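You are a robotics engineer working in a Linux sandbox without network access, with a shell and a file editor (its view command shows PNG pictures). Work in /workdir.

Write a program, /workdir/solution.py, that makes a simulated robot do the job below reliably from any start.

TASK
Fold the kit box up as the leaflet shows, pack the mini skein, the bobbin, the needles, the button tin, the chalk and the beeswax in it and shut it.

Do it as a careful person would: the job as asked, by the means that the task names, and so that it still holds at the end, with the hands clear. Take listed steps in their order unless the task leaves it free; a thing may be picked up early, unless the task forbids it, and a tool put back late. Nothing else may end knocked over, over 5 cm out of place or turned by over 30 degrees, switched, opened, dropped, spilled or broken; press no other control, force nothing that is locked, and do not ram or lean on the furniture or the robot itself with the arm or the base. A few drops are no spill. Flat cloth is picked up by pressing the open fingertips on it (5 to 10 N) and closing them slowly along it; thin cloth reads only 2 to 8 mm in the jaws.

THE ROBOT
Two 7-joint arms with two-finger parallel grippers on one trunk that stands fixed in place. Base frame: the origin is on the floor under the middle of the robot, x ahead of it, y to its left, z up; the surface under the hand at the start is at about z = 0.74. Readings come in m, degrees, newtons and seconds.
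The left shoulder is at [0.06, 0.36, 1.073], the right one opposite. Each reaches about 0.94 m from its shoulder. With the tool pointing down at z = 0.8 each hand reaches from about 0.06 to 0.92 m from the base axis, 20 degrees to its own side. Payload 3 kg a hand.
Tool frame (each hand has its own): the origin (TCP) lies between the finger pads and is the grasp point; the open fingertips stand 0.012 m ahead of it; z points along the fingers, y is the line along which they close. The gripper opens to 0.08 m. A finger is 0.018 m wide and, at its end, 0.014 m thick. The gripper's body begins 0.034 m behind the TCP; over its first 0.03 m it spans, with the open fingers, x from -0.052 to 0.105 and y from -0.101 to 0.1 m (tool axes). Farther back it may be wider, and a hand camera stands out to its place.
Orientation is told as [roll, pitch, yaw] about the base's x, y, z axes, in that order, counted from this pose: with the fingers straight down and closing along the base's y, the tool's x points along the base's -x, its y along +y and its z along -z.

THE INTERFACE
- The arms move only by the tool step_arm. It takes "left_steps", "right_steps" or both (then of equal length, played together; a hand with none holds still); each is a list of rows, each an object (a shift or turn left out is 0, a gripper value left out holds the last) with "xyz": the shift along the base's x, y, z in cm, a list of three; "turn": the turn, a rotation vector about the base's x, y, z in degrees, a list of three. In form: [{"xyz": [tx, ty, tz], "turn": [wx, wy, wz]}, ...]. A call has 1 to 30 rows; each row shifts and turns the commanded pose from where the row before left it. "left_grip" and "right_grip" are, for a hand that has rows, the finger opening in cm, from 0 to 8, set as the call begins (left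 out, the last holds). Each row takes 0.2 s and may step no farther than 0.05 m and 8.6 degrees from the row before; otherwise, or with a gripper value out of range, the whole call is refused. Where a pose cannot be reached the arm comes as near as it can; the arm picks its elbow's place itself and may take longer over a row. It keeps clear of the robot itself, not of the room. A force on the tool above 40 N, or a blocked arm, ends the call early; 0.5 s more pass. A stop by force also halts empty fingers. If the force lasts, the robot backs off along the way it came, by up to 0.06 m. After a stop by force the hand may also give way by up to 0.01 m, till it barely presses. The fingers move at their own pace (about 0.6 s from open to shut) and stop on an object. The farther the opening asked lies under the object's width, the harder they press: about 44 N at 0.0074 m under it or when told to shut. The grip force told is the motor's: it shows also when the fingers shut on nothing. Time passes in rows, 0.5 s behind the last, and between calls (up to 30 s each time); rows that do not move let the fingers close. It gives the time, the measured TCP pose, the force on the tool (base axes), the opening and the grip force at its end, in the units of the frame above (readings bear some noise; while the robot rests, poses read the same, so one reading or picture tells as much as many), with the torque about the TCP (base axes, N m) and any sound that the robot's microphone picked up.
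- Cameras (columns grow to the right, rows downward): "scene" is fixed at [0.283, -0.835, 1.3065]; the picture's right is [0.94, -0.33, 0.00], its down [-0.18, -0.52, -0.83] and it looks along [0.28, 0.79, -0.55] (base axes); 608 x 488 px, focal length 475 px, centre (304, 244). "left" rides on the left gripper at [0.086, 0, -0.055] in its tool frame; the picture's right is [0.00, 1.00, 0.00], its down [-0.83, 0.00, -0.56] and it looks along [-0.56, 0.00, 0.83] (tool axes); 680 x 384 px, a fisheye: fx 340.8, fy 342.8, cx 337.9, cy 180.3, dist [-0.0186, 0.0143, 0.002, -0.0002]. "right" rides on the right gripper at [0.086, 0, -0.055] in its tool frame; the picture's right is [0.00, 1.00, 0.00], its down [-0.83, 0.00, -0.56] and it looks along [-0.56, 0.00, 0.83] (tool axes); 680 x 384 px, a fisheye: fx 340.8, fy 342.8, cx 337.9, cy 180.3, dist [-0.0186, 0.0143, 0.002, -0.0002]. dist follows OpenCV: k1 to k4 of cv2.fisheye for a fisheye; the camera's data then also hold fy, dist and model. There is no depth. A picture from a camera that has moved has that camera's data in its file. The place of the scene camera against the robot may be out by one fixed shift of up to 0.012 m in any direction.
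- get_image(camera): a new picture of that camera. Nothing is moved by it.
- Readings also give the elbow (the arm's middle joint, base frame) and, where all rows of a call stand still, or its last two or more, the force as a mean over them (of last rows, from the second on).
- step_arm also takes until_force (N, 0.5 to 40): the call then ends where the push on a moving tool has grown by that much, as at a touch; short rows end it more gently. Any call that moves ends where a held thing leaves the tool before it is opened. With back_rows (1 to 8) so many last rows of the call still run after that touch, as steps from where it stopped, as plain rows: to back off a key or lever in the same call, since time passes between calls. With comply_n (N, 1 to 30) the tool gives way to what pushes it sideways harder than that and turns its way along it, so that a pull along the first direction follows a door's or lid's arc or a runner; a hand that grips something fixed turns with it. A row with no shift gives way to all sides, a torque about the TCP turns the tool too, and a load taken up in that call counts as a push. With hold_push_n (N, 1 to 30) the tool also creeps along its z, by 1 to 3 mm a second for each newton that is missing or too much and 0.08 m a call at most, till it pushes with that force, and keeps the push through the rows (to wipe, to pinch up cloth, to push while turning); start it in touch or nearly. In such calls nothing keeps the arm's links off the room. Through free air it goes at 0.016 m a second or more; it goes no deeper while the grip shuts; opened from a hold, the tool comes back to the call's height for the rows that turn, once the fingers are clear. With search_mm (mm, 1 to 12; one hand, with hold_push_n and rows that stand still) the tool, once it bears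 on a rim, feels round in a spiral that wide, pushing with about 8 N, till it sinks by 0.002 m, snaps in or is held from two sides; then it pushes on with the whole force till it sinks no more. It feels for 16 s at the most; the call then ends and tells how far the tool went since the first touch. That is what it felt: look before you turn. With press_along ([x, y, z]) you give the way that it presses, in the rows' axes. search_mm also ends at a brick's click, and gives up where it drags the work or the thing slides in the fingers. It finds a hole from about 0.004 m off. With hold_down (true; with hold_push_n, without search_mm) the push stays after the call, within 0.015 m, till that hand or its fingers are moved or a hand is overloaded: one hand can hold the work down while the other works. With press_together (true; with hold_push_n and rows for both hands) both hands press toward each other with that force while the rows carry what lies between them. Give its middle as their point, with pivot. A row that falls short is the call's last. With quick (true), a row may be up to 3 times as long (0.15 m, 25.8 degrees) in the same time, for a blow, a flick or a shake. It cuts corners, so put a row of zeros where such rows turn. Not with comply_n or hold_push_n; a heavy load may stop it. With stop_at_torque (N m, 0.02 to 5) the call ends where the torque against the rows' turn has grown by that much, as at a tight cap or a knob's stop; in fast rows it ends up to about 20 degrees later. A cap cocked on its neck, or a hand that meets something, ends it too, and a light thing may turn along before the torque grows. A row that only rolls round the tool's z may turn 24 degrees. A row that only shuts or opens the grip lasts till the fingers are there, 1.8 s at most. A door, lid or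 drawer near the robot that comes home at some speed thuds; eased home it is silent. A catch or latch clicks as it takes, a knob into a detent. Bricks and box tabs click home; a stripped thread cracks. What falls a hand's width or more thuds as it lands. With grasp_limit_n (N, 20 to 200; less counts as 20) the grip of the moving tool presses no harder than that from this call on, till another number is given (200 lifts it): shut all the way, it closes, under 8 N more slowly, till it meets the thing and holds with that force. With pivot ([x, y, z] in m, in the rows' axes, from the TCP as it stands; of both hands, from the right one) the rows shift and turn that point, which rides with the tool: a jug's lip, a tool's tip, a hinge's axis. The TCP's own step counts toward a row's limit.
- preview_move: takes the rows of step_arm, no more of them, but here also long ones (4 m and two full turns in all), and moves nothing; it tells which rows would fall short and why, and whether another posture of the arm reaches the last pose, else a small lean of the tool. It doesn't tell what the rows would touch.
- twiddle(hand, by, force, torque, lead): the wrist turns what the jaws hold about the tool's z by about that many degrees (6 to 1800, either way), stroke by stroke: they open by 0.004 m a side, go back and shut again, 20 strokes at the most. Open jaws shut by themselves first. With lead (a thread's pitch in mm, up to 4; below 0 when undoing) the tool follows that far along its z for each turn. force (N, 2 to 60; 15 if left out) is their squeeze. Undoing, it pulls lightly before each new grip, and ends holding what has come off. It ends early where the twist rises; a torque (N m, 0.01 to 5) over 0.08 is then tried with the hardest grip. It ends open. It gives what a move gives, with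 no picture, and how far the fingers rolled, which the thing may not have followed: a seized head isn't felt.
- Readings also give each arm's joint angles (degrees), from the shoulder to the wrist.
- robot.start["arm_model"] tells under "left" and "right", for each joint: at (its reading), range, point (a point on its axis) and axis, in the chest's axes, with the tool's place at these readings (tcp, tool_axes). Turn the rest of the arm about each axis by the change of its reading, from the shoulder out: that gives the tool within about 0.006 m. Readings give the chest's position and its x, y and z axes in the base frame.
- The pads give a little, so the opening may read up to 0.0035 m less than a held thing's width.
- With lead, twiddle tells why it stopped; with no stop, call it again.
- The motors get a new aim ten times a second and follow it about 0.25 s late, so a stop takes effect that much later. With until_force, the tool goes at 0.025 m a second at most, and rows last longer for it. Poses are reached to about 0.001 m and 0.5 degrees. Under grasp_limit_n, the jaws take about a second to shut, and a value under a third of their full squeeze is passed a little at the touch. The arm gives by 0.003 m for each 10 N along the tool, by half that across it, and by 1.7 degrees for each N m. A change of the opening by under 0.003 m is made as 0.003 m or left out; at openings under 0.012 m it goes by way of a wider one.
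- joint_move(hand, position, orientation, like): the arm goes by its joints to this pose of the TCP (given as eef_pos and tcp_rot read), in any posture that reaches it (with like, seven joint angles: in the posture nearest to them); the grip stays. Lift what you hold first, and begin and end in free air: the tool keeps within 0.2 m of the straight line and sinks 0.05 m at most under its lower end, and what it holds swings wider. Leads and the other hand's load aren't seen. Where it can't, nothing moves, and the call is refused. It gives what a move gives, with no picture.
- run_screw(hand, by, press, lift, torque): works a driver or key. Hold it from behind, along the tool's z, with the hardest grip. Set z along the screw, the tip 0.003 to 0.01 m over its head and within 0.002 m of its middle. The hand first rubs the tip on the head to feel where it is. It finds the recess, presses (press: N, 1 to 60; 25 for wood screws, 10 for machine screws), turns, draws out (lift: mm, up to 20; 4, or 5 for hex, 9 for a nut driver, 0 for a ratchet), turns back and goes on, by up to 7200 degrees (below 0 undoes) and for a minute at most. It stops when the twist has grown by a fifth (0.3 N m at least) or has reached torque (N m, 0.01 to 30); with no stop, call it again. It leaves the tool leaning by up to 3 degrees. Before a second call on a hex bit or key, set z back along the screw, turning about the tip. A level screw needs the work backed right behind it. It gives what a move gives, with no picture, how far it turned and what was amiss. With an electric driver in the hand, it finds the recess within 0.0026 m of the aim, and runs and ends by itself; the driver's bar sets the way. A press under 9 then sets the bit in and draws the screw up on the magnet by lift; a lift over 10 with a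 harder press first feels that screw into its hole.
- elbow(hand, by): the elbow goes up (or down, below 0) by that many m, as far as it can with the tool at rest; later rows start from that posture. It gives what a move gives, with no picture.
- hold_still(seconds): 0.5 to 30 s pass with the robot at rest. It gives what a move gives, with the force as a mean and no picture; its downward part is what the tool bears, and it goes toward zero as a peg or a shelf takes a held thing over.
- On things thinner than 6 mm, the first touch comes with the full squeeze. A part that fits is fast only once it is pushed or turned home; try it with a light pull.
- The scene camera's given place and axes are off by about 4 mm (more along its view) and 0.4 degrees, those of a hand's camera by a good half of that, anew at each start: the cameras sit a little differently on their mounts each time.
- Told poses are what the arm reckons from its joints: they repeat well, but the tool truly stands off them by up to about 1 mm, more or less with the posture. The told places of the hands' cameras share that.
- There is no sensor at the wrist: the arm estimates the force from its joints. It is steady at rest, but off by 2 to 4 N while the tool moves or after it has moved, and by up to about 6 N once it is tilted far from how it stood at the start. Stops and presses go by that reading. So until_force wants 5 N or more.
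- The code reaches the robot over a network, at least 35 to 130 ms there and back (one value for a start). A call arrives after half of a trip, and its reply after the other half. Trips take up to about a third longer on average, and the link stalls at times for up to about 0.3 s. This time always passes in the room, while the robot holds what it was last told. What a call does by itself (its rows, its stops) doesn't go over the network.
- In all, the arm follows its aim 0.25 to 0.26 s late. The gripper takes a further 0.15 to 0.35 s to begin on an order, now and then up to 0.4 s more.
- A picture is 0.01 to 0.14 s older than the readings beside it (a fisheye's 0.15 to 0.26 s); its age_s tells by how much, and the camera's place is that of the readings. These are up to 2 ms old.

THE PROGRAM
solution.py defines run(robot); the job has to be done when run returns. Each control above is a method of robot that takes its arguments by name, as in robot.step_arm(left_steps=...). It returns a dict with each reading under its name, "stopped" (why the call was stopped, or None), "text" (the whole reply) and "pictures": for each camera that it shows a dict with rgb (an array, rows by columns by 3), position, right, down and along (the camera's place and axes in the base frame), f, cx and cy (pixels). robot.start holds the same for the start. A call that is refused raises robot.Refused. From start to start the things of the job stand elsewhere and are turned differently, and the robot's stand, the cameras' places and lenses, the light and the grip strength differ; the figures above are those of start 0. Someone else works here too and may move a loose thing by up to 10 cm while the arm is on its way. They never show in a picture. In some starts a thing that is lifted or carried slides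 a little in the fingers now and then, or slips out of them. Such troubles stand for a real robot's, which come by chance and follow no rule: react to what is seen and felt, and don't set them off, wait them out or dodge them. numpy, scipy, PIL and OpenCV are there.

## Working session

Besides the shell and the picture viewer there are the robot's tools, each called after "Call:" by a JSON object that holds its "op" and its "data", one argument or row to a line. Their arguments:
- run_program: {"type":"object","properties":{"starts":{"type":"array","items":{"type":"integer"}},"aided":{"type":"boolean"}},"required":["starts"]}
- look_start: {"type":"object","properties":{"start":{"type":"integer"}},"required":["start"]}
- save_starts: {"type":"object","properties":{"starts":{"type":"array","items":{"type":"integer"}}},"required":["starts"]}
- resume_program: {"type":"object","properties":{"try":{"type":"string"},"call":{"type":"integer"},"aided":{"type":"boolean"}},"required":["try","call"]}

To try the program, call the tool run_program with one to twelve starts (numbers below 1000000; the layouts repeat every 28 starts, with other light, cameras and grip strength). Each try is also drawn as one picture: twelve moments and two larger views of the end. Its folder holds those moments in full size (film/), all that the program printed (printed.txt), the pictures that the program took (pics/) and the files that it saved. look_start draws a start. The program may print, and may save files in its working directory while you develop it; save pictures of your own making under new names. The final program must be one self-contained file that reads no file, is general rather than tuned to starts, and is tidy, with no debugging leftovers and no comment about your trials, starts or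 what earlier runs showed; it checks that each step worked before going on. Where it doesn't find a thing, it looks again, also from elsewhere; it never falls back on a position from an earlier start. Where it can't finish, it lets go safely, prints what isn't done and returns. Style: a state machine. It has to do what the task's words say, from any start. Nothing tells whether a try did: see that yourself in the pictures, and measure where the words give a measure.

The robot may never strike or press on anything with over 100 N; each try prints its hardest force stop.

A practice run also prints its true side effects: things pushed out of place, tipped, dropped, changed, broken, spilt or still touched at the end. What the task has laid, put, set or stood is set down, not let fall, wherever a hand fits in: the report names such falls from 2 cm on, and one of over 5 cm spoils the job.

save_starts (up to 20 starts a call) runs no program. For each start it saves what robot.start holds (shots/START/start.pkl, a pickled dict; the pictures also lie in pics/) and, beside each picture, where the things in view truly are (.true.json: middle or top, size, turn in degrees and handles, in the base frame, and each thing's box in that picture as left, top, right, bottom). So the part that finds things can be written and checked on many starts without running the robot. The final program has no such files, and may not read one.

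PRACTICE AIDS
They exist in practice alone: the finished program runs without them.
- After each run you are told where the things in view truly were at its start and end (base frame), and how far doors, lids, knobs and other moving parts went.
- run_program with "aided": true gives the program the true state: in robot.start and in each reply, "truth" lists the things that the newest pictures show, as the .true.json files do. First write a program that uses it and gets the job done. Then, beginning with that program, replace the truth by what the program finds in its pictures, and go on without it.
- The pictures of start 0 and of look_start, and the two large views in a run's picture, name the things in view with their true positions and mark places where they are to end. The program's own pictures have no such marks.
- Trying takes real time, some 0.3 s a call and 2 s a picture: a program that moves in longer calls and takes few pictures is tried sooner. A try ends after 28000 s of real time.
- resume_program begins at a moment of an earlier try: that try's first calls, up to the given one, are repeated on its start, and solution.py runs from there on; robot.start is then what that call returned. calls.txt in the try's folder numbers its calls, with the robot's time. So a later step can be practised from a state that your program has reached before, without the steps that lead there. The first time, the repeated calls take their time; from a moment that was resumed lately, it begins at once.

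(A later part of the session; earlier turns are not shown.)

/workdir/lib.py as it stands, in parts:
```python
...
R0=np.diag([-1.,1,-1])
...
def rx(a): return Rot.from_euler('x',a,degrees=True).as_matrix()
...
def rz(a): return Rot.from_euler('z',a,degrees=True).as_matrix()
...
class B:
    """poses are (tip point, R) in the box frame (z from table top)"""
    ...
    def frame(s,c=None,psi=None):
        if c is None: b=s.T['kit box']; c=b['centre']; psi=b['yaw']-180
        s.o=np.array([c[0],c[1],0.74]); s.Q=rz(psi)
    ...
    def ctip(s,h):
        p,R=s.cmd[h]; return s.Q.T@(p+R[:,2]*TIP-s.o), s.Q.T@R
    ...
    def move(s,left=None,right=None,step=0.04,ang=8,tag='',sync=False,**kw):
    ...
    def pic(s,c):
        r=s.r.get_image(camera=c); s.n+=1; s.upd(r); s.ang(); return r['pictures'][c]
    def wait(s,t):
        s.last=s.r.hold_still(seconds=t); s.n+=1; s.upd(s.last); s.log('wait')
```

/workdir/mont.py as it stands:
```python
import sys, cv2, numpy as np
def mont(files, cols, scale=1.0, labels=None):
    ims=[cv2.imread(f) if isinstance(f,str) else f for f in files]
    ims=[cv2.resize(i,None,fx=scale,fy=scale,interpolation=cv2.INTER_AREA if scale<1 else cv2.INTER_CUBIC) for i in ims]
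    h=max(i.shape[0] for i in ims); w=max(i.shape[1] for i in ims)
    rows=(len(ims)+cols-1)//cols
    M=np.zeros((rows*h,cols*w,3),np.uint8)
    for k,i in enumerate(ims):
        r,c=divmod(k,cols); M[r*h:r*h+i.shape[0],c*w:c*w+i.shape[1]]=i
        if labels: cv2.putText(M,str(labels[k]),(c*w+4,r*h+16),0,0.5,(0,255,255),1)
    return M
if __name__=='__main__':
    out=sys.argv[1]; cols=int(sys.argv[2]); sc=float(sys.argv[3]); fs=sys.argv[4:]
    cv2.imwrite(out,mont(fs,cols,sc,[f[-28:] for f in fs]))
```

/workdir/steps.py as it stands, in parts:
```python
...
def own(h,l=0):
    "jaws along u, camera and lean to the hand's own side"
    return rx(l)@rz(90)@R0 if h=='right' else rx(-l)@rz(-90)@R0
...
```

```bash
cd /workdir; ls; cat lib.py; cat steps.py; cat e.py; cat mk.sh
```

```text
e.py
geo.py
lib.py
mk.sh
mont.py
pics
runs
shots
solution.py
start0
steps.py
v
import numpy as np, json, time
from scipy.spatial.transform import Rotation as Rot
np.set_printoptions(precision=4,suppress=True,linewidth=200)
R0=np.diag([-1.,1,-1])
def Rof(rpy): return Rot.from_euler('xyz',rpy,degrees=True).as_matrix()@R0
def rx(a): return Rot.from_euler('x',a,degrees=True).as_matrix()
def ry(a): return Rot.from_euler('y',a,degrees=True).as_matrix()
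def rz(a): return Rot.from_euler('z',a,degrees=True).as_matrix()
def rv(R): return Rot.from_matrix(R).as_rotvec(degrees=True)
TIP=0.012
class Done(Exception): pass
def run(robot):
    try: main(robot)
    except Done: print('DONE early')
class B:
    """poses are (tip point, R) in the box frame (z from table top)"""
    def __init__(s,robot):
        s.r=robot; s.last=robot.start; s.T={}; s.n=0; s.strict=True; s.upd(robot.start)
        s.cmd={h:s.meas(h) for h in('left','right')}
        s.o=np.array([0,0,0.74]); s.Q=np.eye(3)
    def upd(s,r):
        s.seen=[]
        for t in r.get('truth',[]) or []:
            s.T[t['name']]=t; s.seen.append(t['name'])
    def frame(s,c=None,psi=None):
        if c is None: b=s.T['kit box']; c=b['centre']; psi=b['yaw']-180
        s.o=np.array([c[0],c[1],0.74]); s.Q=rz(psi)
    def meas(s,h): return np.array(s.last[h+'_eef_pos']), Rof(s.last[h+'_tcp_rot'])
    def tip(s,h):
        p,R=s.meas(h); return s.Q.T@(p+R[:,2]*TIP-s.o)
    def ctip(s,h):
        p,R=s.cmd[h]; return s.Q.T@(p+R[:,2]*TIP-s.o), s.Q.T@R
    def world(s,p,R):
        R=s.Q@R; return s.o+s.Q@np.array(p,float)-R[:,2]*TIP, R
    def F(s,h): return s.Q.T@np.array(s.last.get(h+'_mean force',s.last[h+'_ft_force']))
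    def move(s,left=None,right=None,step=0.04,ang=8,tag='',sync=False,**kw):
        W={h:[s.world(*w) for w in ws] for h,ws in(('left',left),('right',right)) if ws}
        if sync:
            for h in W: s.cmd[h]=s.meas(h)
        N=max(len(w) for w in W.values())
        for h in W: W[h]+= [W[h][-1]]*(N-len(W[h]))
        rows={h:[] for h in W}; cur={h:s.cmd[h] for h in W}
        for k in range(N):
            d={h:(W[h][k][0]-cur[h][0], rv(W[h][k][1]@cur[h][1].T)) for h in W}
            n=int(max(max(np.linalg.norm(a)/step,np.linalg.norm(w)/ang) for a,w in d.values())-1e-6)+1
            for h in W:
                rows[h]+=[dict(xyz=[float(x) for x in d[h][0]*100/n],turn=[float(x) for x in d[h][1]/n])]*n; cur[h]=W[h][k]
        M=len(next(iter(rows.values())))
        for i in range(0,M,30):
            s.last=s.r.step_arm(**{h+'_steps':rows[h][i:i+30] for h in W},**kw); s.n+=1; s.upd(s.last)
            if s.last['stopped'] or 'out of reach' in s.last['text']: break
        for h in s.cmd: s.cmd[h]=s.meas(h) if (s.last['stopped'] or 'hold_push_n' in kw or h+' hand out of reach' in s.last['text']) else cur.get(h,s.cmd[h])
        s.log(tag,W)
        if ('out of reach' in s.last['text'] or (s.last['stopped'] and 'until_force' not in kw)) and s.strict: raise Done
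        return s.last['stopped']
    def log(s,tag,hs=('left','right')):
        m=f"#{s.n} {tag}"
        for h in hs:
            e=s.tip(h)-s.ctip(h)[0]
            f=lambda a,d=1:','.join(f'{x:.{d}f}' for x in a)
            m+=f" {h[0].upper()} {f(s.tip(h)*1000)} F{f(s.F(h),1 if h+'_mean force' in s.last else 0)}"+(f" w{s.last[h+'_gripper_width']*1000:.1f}" if s.last[h+'_gripper_width']>0.0003 else '')
        if s.last['stopped']: m+=' STOP '+str(s.last['stopped'])[8:60]
        for l in s.last['text'].split('\n'):
            if not l.startswith(('t:','left_','right_','chest','stopped in','stops so far')) and 'joints allow' not in l and l.strip(): m+=' ['+l[:160]+']'
        print(m+s.angs())
    def ang(s): print('   ',s.angs())
    def angs(s):
        b=s.T['kit box']; c=s.Q.T@(np.array(b['centre'])-s.o)
        ab={'left side':'LS','right side':'RS','left front ear':'LFE','right front ear':'RFE','left back ear':'LBE','right back ear':'RBE','front wall':'FW','wall top':'WT','inner wall':'IW','back wall':'BW','lid':'LID','left lid wing':'LW','right lid wing':'RW','lid flap':'FL'}
        s.A={v:s.T['kit box '+k]['now'] for k,v in ab.items() if 'kit box '+k in s.T}
        return f" || {c[0]*1000:.0f},{c[1]*1000:.0f},{c[2]*1000:.0f} y{b['yaw']:.0f} t{b['tilt']} "+' '.join(f"{v}={s.T['kit box '+k]['now']:.0f}" for k,v in ab.items() if 'kit box '+k in s.seen and abs(s.T['kit box '+k]['now'])>0.6)
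    def pic(s,c):
        r=s.r.get_image(camera=c); s.n+=1; s.upd(r); s.ang(); return r['pictures'][c]
    def wait(s,t):
        s.last=s.r.hold_still(seconds=t); s.n+=1; s.upd(s.last); s.log('wait')
def sind(a): return np.sin(np.radians(a))
def cosd(a): return np.cos(np.radians(a))
HU=0.1015
def turn180(pose): return (rz(180)@pose[0], rz(180)@pose[1])
def lifter(s,u,z,a,l=10,w=0.04):
    "outer pad's lower edge at distance u from the middle; lean a (positive = inward)"
    M=rx(l)@ry(a)
    p=(np.array([-u,0,z+0.009*sind(l)])+M@[w,0,0],M@rz(90)@R0)
    return p if s<0 else turn180(p)
def fence(s,gap,z=0.0):
    "fence for side s"
    if s<0: return (np.array([0.163+gap,0,0.014*sind(17)+z]),rx(-17)@R0)
    return (np.array([-0.103-0.009-gap,0,0.007+(z if z>0.01 else 0)]),ry(-12)@R0)
def side(b,s,over=135,hold=25):
    P,F=('right','left') if s<0 else ('left','right')
    def mv(p,f,**k):
        k={ {'pg':P+'_grip','fg':F+'_grip'}.get(n,n):v for n,v in k.items()}
        return b.move(**{P:p,F:f},**k)
    mv([lifter(s,0.165,0.15,-3),lifter(s,0.162,0.1,-3),lifter(s,0.162,0.008,-3)],[fence(s,0.012,0.15),fence(s,0.012,0.08),fence(s,0.012,0.008)],pg=8,fg=0 if s<0 else 8,tag='above')
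    mv([lifter(s,0.16,0.0003,-3),lifter(s,0.153,0.0003,-3)],[fence(s,0.009,-0.0005),fence(s,-0.001,-0.0005)],step=0.004)
    L=[fence(s,-0.007,-0.004)]; U=0.1465
    mv([lifter(s,U,0.0003,-3)]*3,L*3,step=0.004,tag='squeeze')
    W=[]
    for A in (3,6,9,12,15,18,21,25,30,35,40,45,50,55,55):
        z=0.053*sind(A)+0.0003; u=U-0.053*(1-cosd(A))-0.0015*sind(A)+0.004*max(0,A-20)/35
        lean=np.degrees(np.arcsin((z-0.0035)/0.094)) if z>0.0035 else np.degrees(np.arcsin((z-0.0035)/0.08))
        W.append(lifter(s,u,z-0.002*A/55,min(lean,5)))
    mv(W,L,step=0.01,tag='lift')
    L=[fence(s,-0.001,-0.002)]
    def push(u,z): return (np.array([s*(u+0.009),0,z]),R0)
    mv([lifter(s,0.145,0.036,0),lifter(s,0.155,0.05,0),push(0.158,0.045),push(0.158,0.008)],L,step=0.02,tag='release')
    L=[fence(s,-0.003,-0.003)]
    W=[push(HU+0.053*cosd(A)-0.002,max(0.008,0.053*sind(A)-0.017)) for A in (25,30,40,50,60,70,80)]
    mv(W,L,step=0.01,tag='up')
    r=0.04
    W=[push(HU+r*cosd(A)+0.0015*sind(A)-0.002*sind(A),0.0015+r*sind(A)-0.0015*cosd(A)+0.001*cosd(A)) for A in np.linspace(90,over,8)]
    mv(W+[W[-1]]*2,L,step=0.01,tag='over')
    if hold: b.wait(hold)
    mv(W[::-1]+[push(0.125,0.04),push(0.125,0.1)],[fence(s,0.005,0.002)]*9+[fence(s,0.012,0.08)],step=0.02,tag='back')
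    b.wait(5)
def own(h,l=0):
    "jaws along u, camera and lean to the hand's own side"
    return rx(l)@rz(90)@R0 if h=='right' else rx(-l)@rz(-90)@R0
def ear(b,s,t,over=155,hold=3):
    P,H=('left','right') if t>0 else ('right','left')
    def mv(p,f,**k):
        k={ {'pg':P+'_grip','fg':H+'_grip'}.get(n,n):v for n,v in k.items()}
        return b.move(**{P:p,H:f},**k)
    def hold_(u,z): return (np.array([s*u,-t*0.065,z]),own(H,10))
    def push(E,z=0.024,gap=0.0,r=0.035):
        d=np.array([-s*sind(E),t*cosd(E),0]); n=np.array([s*cosd(E),t*sind(E),0])
        return (np.array([s*HU,t*0.103,z])+r*d+(0.0015+gap+0.016*abs(n[0])+0.009*abs(n[1]))*n,own(P,5))
    mv([push(0,0.1,0.022),push(0,0.024,0.022)],[hold_(0.106,0.1),hold_(0.106,0.03)],pg=0,fg=4,tag='at')
    mv(None,[hold_(HU,0.03)]*4,fg=0,tag='pinch')
    W=[push(E) for E in np.linspace(0,over,14)]
    mv(W+[W[-1]]*2,None,step=0.012,tag='over')
    if hold: b.wait(hold)
    mv(W[:6:-1]+[push(80,gap=0.008),push(80,0.1,0.008)],None,step=0.02)
    mv(None,[hold_(HU,0.03)]*3+[hold_(HU,0.1)],fg=4,tag='free')
HV=0.1065
def D(a): return np.array([cosd(a),sind(a)])
def inner(a,phi,r,off=0.0):
    "point (v,z) on the inner wall, r from its crease, off toward its outer face"
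    return np.array([HV,0.0015])+0.053*D(a)+0.0067*D(a+phi/2)+r*D(a+phi)+off*D(a+phi-90)
def gv(p,lean,dy=0.0,h=0.0,u=0.0):
    "jaws along v; the tool point dy along the jaws and h up the finger lies at p=(v,z); lean>0 to +v"
    M=rx(-lean); return (np.array([u,p[0],p[1]])-M@[0,dy,h],M@R0)
def presser(z,v=-0.1,u=0.0): return gv((v+0.047,z),-2,0.047,u=u)
def front1(b):
    b.move(left=[gv((0.235,0.1),3,0.04),gv((0.235,0.008),3,0.04)],right=[presser(0.1),presser(0.008)],left_grip=8,right_grip=8,tag='above')
    b.move(left=[gv((0.235,-0.0005),3,0.04)],right=[presser(0.003),presser(-0.006,u=-0.003)],step=0.001,tag='press')
    b.move(left=[gv((0.222,-0.0005),3,0.04)],step=0.004)
    U=0.2175-0.012; b.h0=b.meas('right')[0]
    b.move(left=[gv((U,-0.0005),3,0.04)]*3,step=0.002,tag='squeeze')
    W=[]
    for A in (1.5,3,5,7,9,12,15,18,21,24,27,30,33,36,40,45,50,55,55):
        z=0.055*sind(A)-0.0005; v=U-0.055*(1-cosd(A))-0.0015*sind(A)+0.003*max(0,A-20)/35
        lean=np.degrees(np.arcsin((z-0.0035)/0.09))
        W.append(gv((v,z-0.002*A/55),-min(lean,5),0.04))
    b.move(left=W[:10],tag='lift'); b.move(left=W[10:],tag='lift')
    b.move(left=[gv((0.208,0.036),0,0.04),gv((0.225,0.02),0,0.04),gv((0.225,0.002),0,0.04)],step=0.01,tag='release')
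    if b.A['WT']+b.A['IW']<8: raise Done
    d=b.meas('right')[0]-b.h0; d[2]=0; b.o=b.o+d; print('shift',d*1000)
def front2(b):
    W=[]
    for a,phi in ((0,15),(2,25),(4,35),(6,45),(8,55),(8,65),(8,75),(8,85),(8,95),(8,103)):
        e=inner(a,phi,0.051 if a+phi<90 else 0.038,0.0015); W.append(gv((e[0]-0.001,max(0.002,e[1]-0.013*(a+phi<90))),0,0.04))
    b.move(left=W[:4],step=0.006,tag='45'); b.move(left=W[4:]+W[-1:]*3,step=0.01,tag='85')
    b.move(left=[gv((0.2,0.04),0,0.04),gv((0.215,0.04),0,0.04),gv((0.215,0.09),0,0.04)],step=0.02,tag='release')
def front3(b):
    w=0.04
    def G(a,phi,l=15):
        # the inner finger's end on the inner wall's outer face
        k=np.interp(a+phi+l,[160,200],[1,0])
        return gv(inner(a,phi,0.04,0.0015),l,-w/2-0.014*k)
    p,R=G(0,36)
    b.move(left=[(p+[0,0.03,0.06],R),(p+[0,0.03,0],R)],step=0.02,left_grip=4)
    for a,phi in ((0,36),(4,55),(8,75),(25,78),(45,78),(65,78),(78,78)):
        b.move(left=[G(a,phi)]*3,step=0.01,tag=f'{a} {phi}')
    b.move(right=[presser(0.01),presser(0.03,-0.11),presser(0.1,-0.2)],step=0.02)
    b.move(left=[G(88,90)]*3,step=0.01,tag='flat')
    b.pic('scene')
    for z,l in ((0.04,12),(0.03,6),(0.02,0)):
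        b.move(left=[gv((0.108,z),l,w/2)]*3,step=0.005,tag=f'z{z}')
    b.move(left=[gv((0.108,0.018),0,0.01)]*4,left_grip=2,step=0.005)
    b.move(left=[gv((0.108,0.018),0,0.005)]*5,left_grip=0,step=0.005,tag='shut')
    b.wait(1)
    b.move(left=[gv((0.103,0.018),0)]*3+[gv((0.103,0.1),0)],left_grip=4,tag='free')
def main(robot):
    b=B(robot); b.frame([0.5255,-0.061],2); b.strict=False
    def log(tag,W=None):
        b.angs(); print(tag,(b.tip('left')*1000).round(1),b.F('left').round(0),round(b.last['left_gripper_width']*1000,1),round(b.last['left_gripper_force']),(b.last['stopped'] or '')[-30:],'click' in b.last['text'],*[f"{k}={b.A.get(k)}" for k in ('LS','FW','WT','IW')])
    b.log=log
    def G(z,w,v=0.108,l=0): return gv((v,z),l,w/200,u=-0.002)
    z=0.002
    b.move(left=[G(0.002,1.2),G(-0.001,1.2),G(-0.001,1.2),G(-0.001,1.2)],step=0.001,tag='more'); b.wait(20)
    z=-0.001
    for v in (0.105,0.102,0.108,0.111,0.114,0.108):
        b.move(left=[G(z,1.2,v)]*5,step=0.001,tag=f'v{v}')
    b.move(left=[G(z,1.0)]*10,left_grip=0,grasp_limit_n=20,tag='g20'); b.wait(10)
    for v in (0.104,0.100,0.108,0.112,0.116,0.108):
        b.move(left=[G(z,1.0,v)]*5,step=0.001,tag=f'v{v}')
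    b.pic('right')
#!/bin/bash
cat lib.py "$@" > solution.py
```

```bash
cd /workdir; ls runs; ls runs/034_start5 runs/034_start5/pics runs/034_start5/film; cat runs/034_start5/printed.txt | tail -40
```

```text
003_start17
004_start5
005_start5
006_start5
007_start5
008_start5
009_start5
010_start5
011_start5
012_start5
013_start5
014_start5
015_start5
016_start5
017_start5
018_start5
019_start5
020_start5
021_start5
022_start5
023_start5
024_start5
025_start5
026_start5
027_start5
028_start5
029_start5
030_start5
031_start5
032_start5
033_start5
034_start5
runs/034_start5:
calls.txt
film
film.png
pics
printed.txt
solution.py

runs/034_start5/film:
00_304s.png
01_304s.png
02_321s.png
03_321s.png
04_342s.png
05_342s.png
06_361s.png
07_361s.png
08_381s.png
09_381s.png
10_387s.png
11_387s.png

runs/034_start5/pics:
162_right.json
162_right.png
more [  1.8 100.9  12.5] [-2. -1.  6.] 12.3 2 d pose is now the measured one False LS=87.9 FW=90.2 WT=58.5 IW=116.9
wait [  2.1 101.   12.5] [-2. -1.  6.] 12.3 3  False LS=87.9 FW=90.2 WT=58.3 IW=116.9
v0.105 [  2.2 100.3  11.1] [-3.  6. 33.] 14.0 8  False LS=88.3 FW=90.4 WT=68.7 IW=105.3
v0.102 [  2.2 100.   11. ] [-4. 11. 35.] 14.0 8  False LS=88.3 FW=90.5 WT=69.4 IW=104.5
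v0.108 [  2.2 100.5  10.9] [-3.  0. 32.] 13.7 6  False LS=88.3 FW=89.5 WT=70.6 IW=103.7
v0.111 [  2.2 100.6  10.9] [-1. -6. 30.] 13.4 6  False LS=88.3 FW=89.5 WT=70.7 IW=103.7
v0.114 [  2.1 100.7  11.2] [ -0. -13.  28.] 13.4 6  False LS=88.3 FW=89.5 WT=70.7 IW=103.8
v0.108 [  2.1 100.6  11.2] [-2.  2. 32.] 13.4 6  False LS=88.3 FW=89.5 WT=70.6 IW=103.9
g20 [  2.3 101.1  11.3] [-3.  0. 32.] 12.3 19  False LS=88.2 FW=89.6 WT=69.9 IW=105.8
wait [  2.5 102.3  11.1] [-2.  2. 32.] 9.0 20  False LS=88.4 FW=90.0 WT=71.3 IW=108.8
v0.104 [  2.5 102.1  10.9] [-3. 10. 34.] 9.2 21  False LS=88.5 FW=90.4 WT=73.0 IW=107.1
v0.1 [  3.4 100.3  10.6] [-2. 15. 33.] 9.2 21  False LS=88.6 FW=90.5 WT=74.6 IW=105.6
v0.108 [  3.4 100.6  10.4] [ 1. -2. 28.] 9.2 21  False LS=88.7 FW=89.9 WT=77.0 IW=103.4
v0.112 [  2.8 102.2  10.4] [ 2. -7. 27.] 9.2 21  False LS=88.7 FW=89.7 WT=78.4 IW=101.9
v0.116 [  2.4 103.6  10.3] [  1. -12.  26.] 9.2 21  False LS=88.7 FW=89.7 WT=79.5 IW=100.9
v0.108 [  2.4 103.4  10.2] [-2.  4. 30.] 9.2 21  True LS=88.8 FW=90.0 WT=80.2 IW=100.2
     || 0,-0,2 y-178 t0 LS=89 RS=90 LFE=90 RFE=90 RBE=-1 FW=90 WT=80 IW=100
```

View /workdir/runs/034_start5/film/11_387s.png

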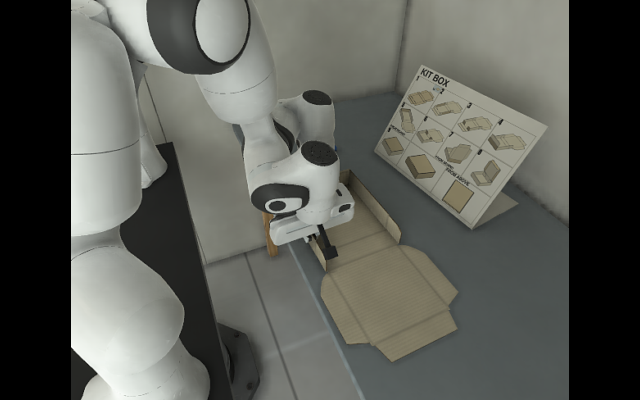

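View /workdir/start0/pics/000_scene.png

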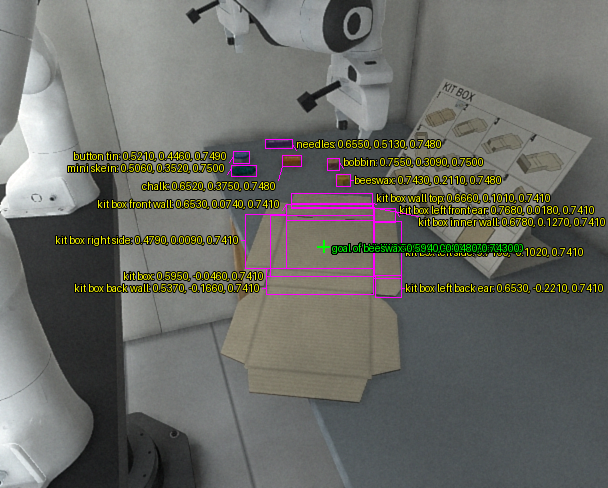

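```bash
cd /workdir; tail -60 runs/034_start5/calls.txt | cut -c1-220; cat runs/032_start5/printed.txt | cut -c1-200 | tail -40; ls v
```

```text
57 169.3 s step_arm
58 170.9 s step_arm
59 173.4 s step_arm
60 175.0 s step_arm
61 175.2 s get_image
62 176.8 s step_arm
63 187.5 s hold_still
64 189.1 s step_arm
65 204.7 s hold_still
66 204.9 s get_image
67 208.6 s step_arm
68 210.2 s step_arm
69 220.8 s hold_still
70 222.5 s step_arm
71 238.1 s hold_still
72 238.2 s get_image
73 238.4 s get_image
74 238.5 s get_image
75 240.4 s step_arm
76 249.0 s hold_still
77 250.9 s step_arm
78 259.5 s hold_still
79 261.4 s step_arm
80 270.0 s hold_still
81 271.8 s step_arm
82 280.5 s hold_still
83 282.3 s step_arm
84 290.9 s hold_still
85 291.1 s get_image
86 291.2 s get_image
87 293.8 s step_arm
88 296.1 s step_arm
89 297.2 s step_arm
90 299.4 s step_arm
91 301.5 s step_arm
92 303.7 s step_arm
93 306.7 s step_arm
94 308.6 s step_arm
95 310.8 s step_arm
96 312.6 s step_arm
97 314.5 s step_arm
98 316.3 s step_arm
99 318.1 s step_arm
100 320.9 s step_arm
101 341.5 s hold_still
102 346.0 s step_arm
103 348.0 s step_arm
104 350.6 s step_arm
105 352.7 s step_arm
106 354.7 s step_arm
107 357.4 s step_arm
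108 360.8 s step_arm
109 371.4 s hold_still
110 373.7 s step_arm
111 375.9 s step_arm
112 379.0 s step_arm
113 381.2 s step_arm
114 383.5 s step_arm
115 386.5 s step_arm
116 386.6 s get_image
#1  L -0.9,91.3,18.9 F-1.6,-3.0,3.9 w35.6 || -1,1,2 y-177 t0 LS=87 RS=90 LFE=90 RFE=90 RBE=-1 FW=90 WT=10 IW=132 RW=1
1.1 #2  L -1.0,93.0,18.3 F0.0,-4.4,3.4 w32.5 || -1,1,2 y-177 t0 LS=87 RS=90 LFE=90 RFE=90 RBE=-1 FW=90 WT=13 IW=133 RW=1
11.4 #3  L 0.4,97.2,17.9 F0.5,-2.7,3.1 w19.3 STOP in row 4 (left hand): the held thing left the tool;  || -0,-1,2 y-178 t0 LS=88 RS=90 LFE=90 RFE=90 RBE=-1 FW=90 WT=34 IW=128 RW=1
12.7 #4  L -0.4,97.3,19.5 F-0.9,-4.7,2.6 w21.6 || -1,0,2 y-177 t0 LS=88 RS=90 LFE=90 RFE=90 RBE=-1 FW=90 WT=30 IW=129 RW=1
5.6 #5  L -0.0,99.1,19.8 F-1.9,-3.7,2.3 w16.8 STOP in row 8 (left hand): the held thing left the tool;  || -1,-1,2 y-178 t0 LS=88 RS=90 LFE=90 RFE=90 RBE=-1 FW=90 WT=41 IW=126 RW=1
3.8 #6  L -0.4,101.2,19.7 F-2.0,-3.7,2.9 w13.4 || -1,0,2 y-178 t0 LS=88 RS=90 LFE=90 RFE=90 RBE=-1 FW=90 WT=46 IW=125 RW=1
8.9 #7  L -0.1,102.9,19.6 F-1.8,-1.9,2.7 w8.7 || -1,-1,2 y-178 t0 LS=88 RS=90 LFE=90 RFE=90 RBE=-1 FW=90 WT=57 IW=122 RW=1
oint angles: [31.3, 18.8, 3.7, 148.6, 44.7, 10.3, -101.3]
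right_elbow: [0.211, -0.2619, 1.3462]
left joints allow a turn about the tool's z of: [290.0, -70.0]
chest position: [0.0001, 0.0001, 1.0729]
chest axes: [[1.0, 0.0, 0.0], [0.0, 1.0, 0.0], [0.0, 0.0, 1.0]]
stops so far: 1, the hardest at 44 N
#8 wait L -0.1,102.9,19.6 F-1.7,-1.4,2.6 w8.7 R -102.0,-74.7,30.0 F-1.0,-1.7,0.8 w2.8 || -1,-1,2 y-178 t0 LS=88 RS=90 LFE=90 RFE=90 RBE=-1 FW=90 WT=58 IW=121 RW=1
#9 free L 0.1,103.0,99.9 F-1,-3,2 w39.8 || -0,-1,2 y-178 t0 LS=80 RS=90 LFE=87 RFE=90 RBE=-1 FW=52 WT=31 IW=79 RW=1
#10  R -102.0,-74.8,109.6 F0,-2,-1 w39.5 || -0,-1,2 y-178 t0 LS=80 RS=80 LFE=87 RFE=90 RBE=-1 FW=52 WT=31 IW=79 RW=1
     || -0,-1,2 y-178 t0 RS=80 LFE=87 RFE=90 RBE=-1 FW=52 WT=31 IW=79
     || -0,-1,2 y-178 t0 RS=80 LFE=87 RFE=90 RBE=-1 FW=52 WT=31 IW=79
a.png
b.png
m1.png
m2.png
m3.png
```

```bash
cd /workdir; cat > e.py <<'EOF'
def main(robot):
    b=B(robot); b.frame([0.5255,-0.061],2); b.strict=False
    p,R=b.ctip('left')
    b.move(left=[(p+[0,0,0.004],R)]*4,left_grip=3,grasp_limit_n=200,tag='open')
    b.move(left=[(p+[0,0,0.1],R)],tag='up')
    p,R=b.ctip('right')
    b.move(right=[(p,R)]*3+[(p+[0,0,0.08],R)],right_grip=4,tag='free')
    b.wait(5)
    b.move(left=[(np.array([0,0.0,0.15]),rx(-34)@rz(-90)@R0)],right=[(np.array([-0.1,-0.3,0.2]),own('right'))],left_grip=8)
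    b.pic('left'); b.pic('scene')
    b.move(left=[(np.array([0,0.0,0.15]),rx(10)@rz(-90)@R0)])
    b.pic('left')
    for k,v in b.T.items():
        if 'kit box' in k: print(k,{a:c for a,c in v.items() if a not in('name','box','handles')})
EOF
./mk.sh steps.py e.py
```

```text
(no output)
```

Call:
{"op": "resume_program", "data": {
  "try": "034_start5",
  "call": 116,
  "aided": true
}}

```text
start 5: the program ran to its end; ended at 403 s after 9 calls; force stops 1, the hardest at 40 N; side effects: none; picture: runs/035_start5/film.png
truly, at the start (base frame, m): kit box middle [0.52, -0.049, 0.741], turned -178.0 degrees; mini skein middle [0.419, 0.186, 0.75], turned 85.0 degrees; kit box inside top [0.52, -0.051, 0.743], turned -178.0 degrees; bobbin middle [0.54, 0.451, 0.75], turned 163.0 degrees; needles middle [0.577, 0.351, 0.748], turned 84.0 degrees; button tin middle [0.641, 0.221, 0.749], turned 156.0 degrees; chalk middle [0.461, 0.264, 0.748], turned 158.0 degrees; beeswax middle [0.628, 0.452, 0.748], turned 153.0 degrees; kit box front wall middle [0.516, 0.084, 0.741], turned to -0.0 degrees (shut 90.0, open 0.0); kit box wall top middle [0.516, 0.114, 0.741], turned to -0.0 degrees (shut 90.0, open 0.0); kit box inner wall middle [0.515, 0.143, 0.741], turned to 0.0 degrees (shut 90.0, open 0.0); kit box left front ear middle [0.644, 0.087, 0.741], turned to -0.0 degrees (shut 90.0, open 0.0); kit box left side middle [0.648, -0.046, 0.741], turned to 0.0 degrees (shut 90.0, open 0.0); kit box right front ear middle [0.389, 0.08, 0.741], turned to -0.0 degrees (shut 90.0, open 0.0); kit box right side middle [0.392, -0.053, 0.741], turned to 0.0 degrees (shut 90.0, open 0.0); kit box back wall middle [0.524, -0.182, 0.741], turned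 to -0.0 degrees (shut 90.0, open 0.0)
truly, at the end (base frame, m): kit box middle [0.526, -0.061, 0.742], turned -178.0 degrees; mini skein middle [0.419, 0.186, 0.75], turned 85.0 degrees; kit box inside top [0.526, -0.063, 0.743], turned -178.0 degrees; needles middle [0.577, 0.351, 0.748], turned 84.0 degrees; button tin middle [0.641, 0.221, 0.749], turned 156.0 degrees; chalk middle [0.461, 0.264, 0.748], turned 158.0 degrees; kit box wall top middle [0.522, 0.042, 0.795], turned to 80.1 degrees (shut 90.0, open 0.0); kit box right side middle [0.424, -0.065, 0.768], turned to 89.9 degrees (shut 90.0, open 0.0); kit box inner wall middle [0.522, 0.038, 0.77], turned to 99.0 degrees (shut 90.0, open 0.0); kit box left side middle [0.628, -0.058, 0.768], turned to 88.8 degrees (shut 90.0, open 0.0); kit box front wall middle [0.522, 0.046, 0.768], turned to 89.6 degrees (shut 90.0, open 0.0); kit box right front ear middle [0.45, 0.04, 0.768], turned to 89.6 degrees (shut 90.0, open 0.0); kit box back wall middle [0.53, -0.194, 0.742], turned to -0.2 degrees (shut 90.0, open 0.0); kit box right back ear middle [0.428, -0.197, 0.768], turned to -0.9 degrees (shut 90.0, open 0.0); kit box left back ear middle [0.632, -0.19, 0.768], turned to -0.3 degrees (shut 90.0, open 0.0); kit box right lid wing middle [0.417, -0.33, 0.742], turned to 1.0 degrees (shut 90.0, open 0.0)
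truly, parts that move: kit box front wall turns from 90 (shut) to 0 (open) degrees: -0 at the start, -0 to 90.5 on the way, 89.6 at the end; kit box wall top turns from 90 (shut) to 0 (open) degrees: -0 at the start, -0 to 80.6 on the way, 80.1 at the end; kit box inner wall turns from 90 (shut) to 0 (open) degrees: 0 at the start, 0 to 120.1 on the way, 99 at the end; kit box left front ear turns from 90 (shut) to 0 (open) degrees: -0 at the start, -0 to 90.6 on the way, 89.6 at the end; kit box left side turns from 90 (shut) to 0 (open) degrees: 0 at the start, 0 to 88.8 on the way, 88.8 at the end; kit box right front ear turns from 90 (shut) to 0 (open) degrees: -0 at the start, -0 to 90.3 on the way, 89.6 at the end; kit box right side turns from 90 (shut) to 0 (open) degrees: 0 at the start, 0 to 90.3 on the way, 89.9 at the end; kit box back wall turns from 90 (shut) to 0 (open) degrees: -0 at the start, -0.6 to -0 on the way, -0.2 at the end
  || 0,-0,2 y-178 t0 LS=89 RS=90 LFE=90 RFE=90 RBE=-1 FW=90 WT=80 IW=99 RW=1
kit box {'centre': [0.526, -0.061, 0.742], 'size': [0.203, 0.213, 0.003], 'yaw': -178.0, 'tilt': 0, 'foot_top_z': [0.74, 0.743]}
kit box inside {'top': [0.526, -0.063, 0.743], 'size': [0.176, 0.176], 'yaw': -178.0}
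kit box front wall {'centre': [0.522, 0.046, 0.768], 'moves': 'turns', 'axis': [1.0, 0.03, 0.0], 'pivot': [0.522, 0.045, 0.741], 'now': 89.6, 'shut_open': [90.0, 0.0]}
kit box inner wall {'centre': [0.522, 0.038, 0.77], 'moves': 'turns', 'axis': [1.0, 0.03, 0.0], 'pivot': [0.522, 0.039, 0.796], 'now': 99.0, 'shut_open': [90.0, 0.0]}
kit box wall top {'centre': [0.522, 0.042, 0.795], 'moves': 'turns', 'axis': [1.0, 0.03, 0.0], 'pivot': [0.522, 0.046, 0.794], 'now': 80.1, 'shut_open': [90.0, 0.0]}
kit box right back ear {'centre': [0.428, -0.197, 0.768], 'moves': 'turns', 'axis': [0.0, 0.0, 1.0], 'pivot': [0.428, -0.168, 0.769], 'now': -0.9, 'shut_open': [90.0, 0.0]}
kit box left front ear {'centre': [0.595, 0.045, 0.769], 'moves': 'turns', 'axis': [0.02, 0.0, 1.0], 'pivot': [0.624, 0.045, 0.769], 'now': 89.6, 'shut_open': [90.0, 0.0]}
kit box right front ear {'centre': [0.45, 0.04, 0.768], 'moves': 'turns', 'axis': [0.0, 0.0, -1.0], 'pivot': [0.421, 0.038, 0.769], 'now': 89.6, 'shut_open': [90.0, 0.0]}
kit box right side {'centre': [0.424, -0.065, 0.768], 'moves': 'turns', 'axis': [-0.03, 1.0, 0.0], 'pivot': [0.424, -0.065, 0.742], 'now': 89.9, 'shut_open': [90.0, 0.0]}
kit box back wall {'centre': [0.53, -0.194, 0.742], 'moves': 'turns', 'axis': [-1.0, -0.03, 0.0], 'pivot': [0.529, -0.168, 0.742], 'now': -0.2, 'shut_open': [90.0, 0.0]}
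kit box left side {'centre': [0.628, -0.058, 0.768], 'moves': 'turns', 'axis': [0.03, -1.0, 0.0], 'pivot': [0.627, -0.058, 0.742], 'now': 88.8, 'shut_open': [90.0, 0.0]}
kit box right lid wing {'centre': [0.417, -0.33, 0.742], 'moves': 'turns', 'axis': [-0.03, 1.0, 0.0], 'pivot': [0.438, -0.326, 0.741], 'now': 1.0, 'shut_open': [90.0, 0.0]}
kit box left back ear {'centre': [0.632, -0.19, 0.768], 'moves': 'turns', 'axis': [-0.02, 0.0, -1.0], 'pivot': [0.631, -0.161, 0.769], 'now': -0.3, 'shut_open': [90.0, 0.0]}
kit box lid {'centre': [0.535, -0.322, 0.741], 'moves': 'turns', 'axis': [-1.0, -0.03, 0.0], 'pivot': [0.531, -0.221, 0.741], 'now': 0.1, 'shut_open': [90.0, 0.0]}
kit box lid flap {'centre': [0.539, -0.446, 0.742], 'moves': 'turns', 'axis': [-1.0, -0.03, 0.0], 'pivot': [0.538, -0.424, 0.741], 'now': 0.0, 'shut_open': [90.0, 0.0]}
```

```bash
cd /workdir; cat runs/035_start5/printed.txt | head -12 | cut -c1-200; python3 mont.py v/a.png 2 1 runs/035_start5/pics/*.png
```

```text
#1 open L 2.3,102.6,10.1 F1.1,0.9,20.9 w30.2 || 0,-0,2 y-178 t0 LS=89 RS=90 LFE=91 RFE=90 RBE=-1 FW=90 WT=81 IW=99 RW=1
#2 up L -1.5,104.0,96.4 F-0,-2,2 w30.2 || 0,-0,2 y-178 t0 LS=89 RS=90 LFE=90 RFE=90 RBE=-1 FW=90 WT=80 IW=99 RW=1
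#3 free R -101.6,-74.1,109.4 F-0,-1,1 w39.5 || 0,-0,2 y-178 t0 LS=89 RS=90 LFE=90 RFE=90 RBE=-1 FW=90 WT=80 IW=99 RW=1
#4 wait L -1.1,103.9,96.9 F-1.0,-0.9,1.5 w30.2 R -101.5,-74.0,109.4 F0.1,-1.4,1.0 w39.5 || 0,-0,2 y-178 t0 LS=89 RS=90 LFE=90 RFE=90 RBE=-1 FW=90 WT=80 IW=99 RW=1
#5  L -2.8,-0.3,137.7 F-2,-1,2 w80.1 R -99.5,-300.9,199.2 F-0,-1,0 w39.5 || 0,-0,2 y-178 t0 LS=89 RS=90 LFE=90 RFE=90 RBE=-1 FW=90 WT=80 IW=99
     || 0,-0,2 y-178 t0 LS=89 RS=90 LFE=90 RFE=90 RBE=-1 FW=90 WT=80 IW=99 RW=1
     || 0,-0,2 y-178 t0 LS=89 RS=90 LFE=90 RFE=90 RBE=-1 FW=90 WT=80 IW=99 RW=1
#8  L -2.9,0.5,138.1 F1,-2,2 w80.1 || 0,-0,2 y-178 t0 LS=89 RS=90 LFE=90 RFE=90 RBE=-1 FW=90 WT=80 IW=99 RW=1
     || 0,-0,2 y-178 t0 LS=89 RS=90 LFE=90 RFE=90 RBE=-1 FW=90 WT=80 IW=99 RW=1
kit box {'centre': [0.526, -0.061, 0.742], 'size': [0.203, 0.213, 0.003], 'yaw': -178.0, 'tilt': 0, 'foot_top_z': [0.74, 0.743]}
kit box inside {'top': [0.526, -0.063, 0.743], 'size': [0.176, 0.176], 'yaw': -178.0}
kit box front wall {'centre': [0.522, 0.046, 0.768], 'moves': 'turns', 'axis': [1.0, 0.03, 0.0], 'pivot': [0.522, 0.045, 0.741], 'now': 89.6, 'shut_open': [90.0, 0.0]}
```

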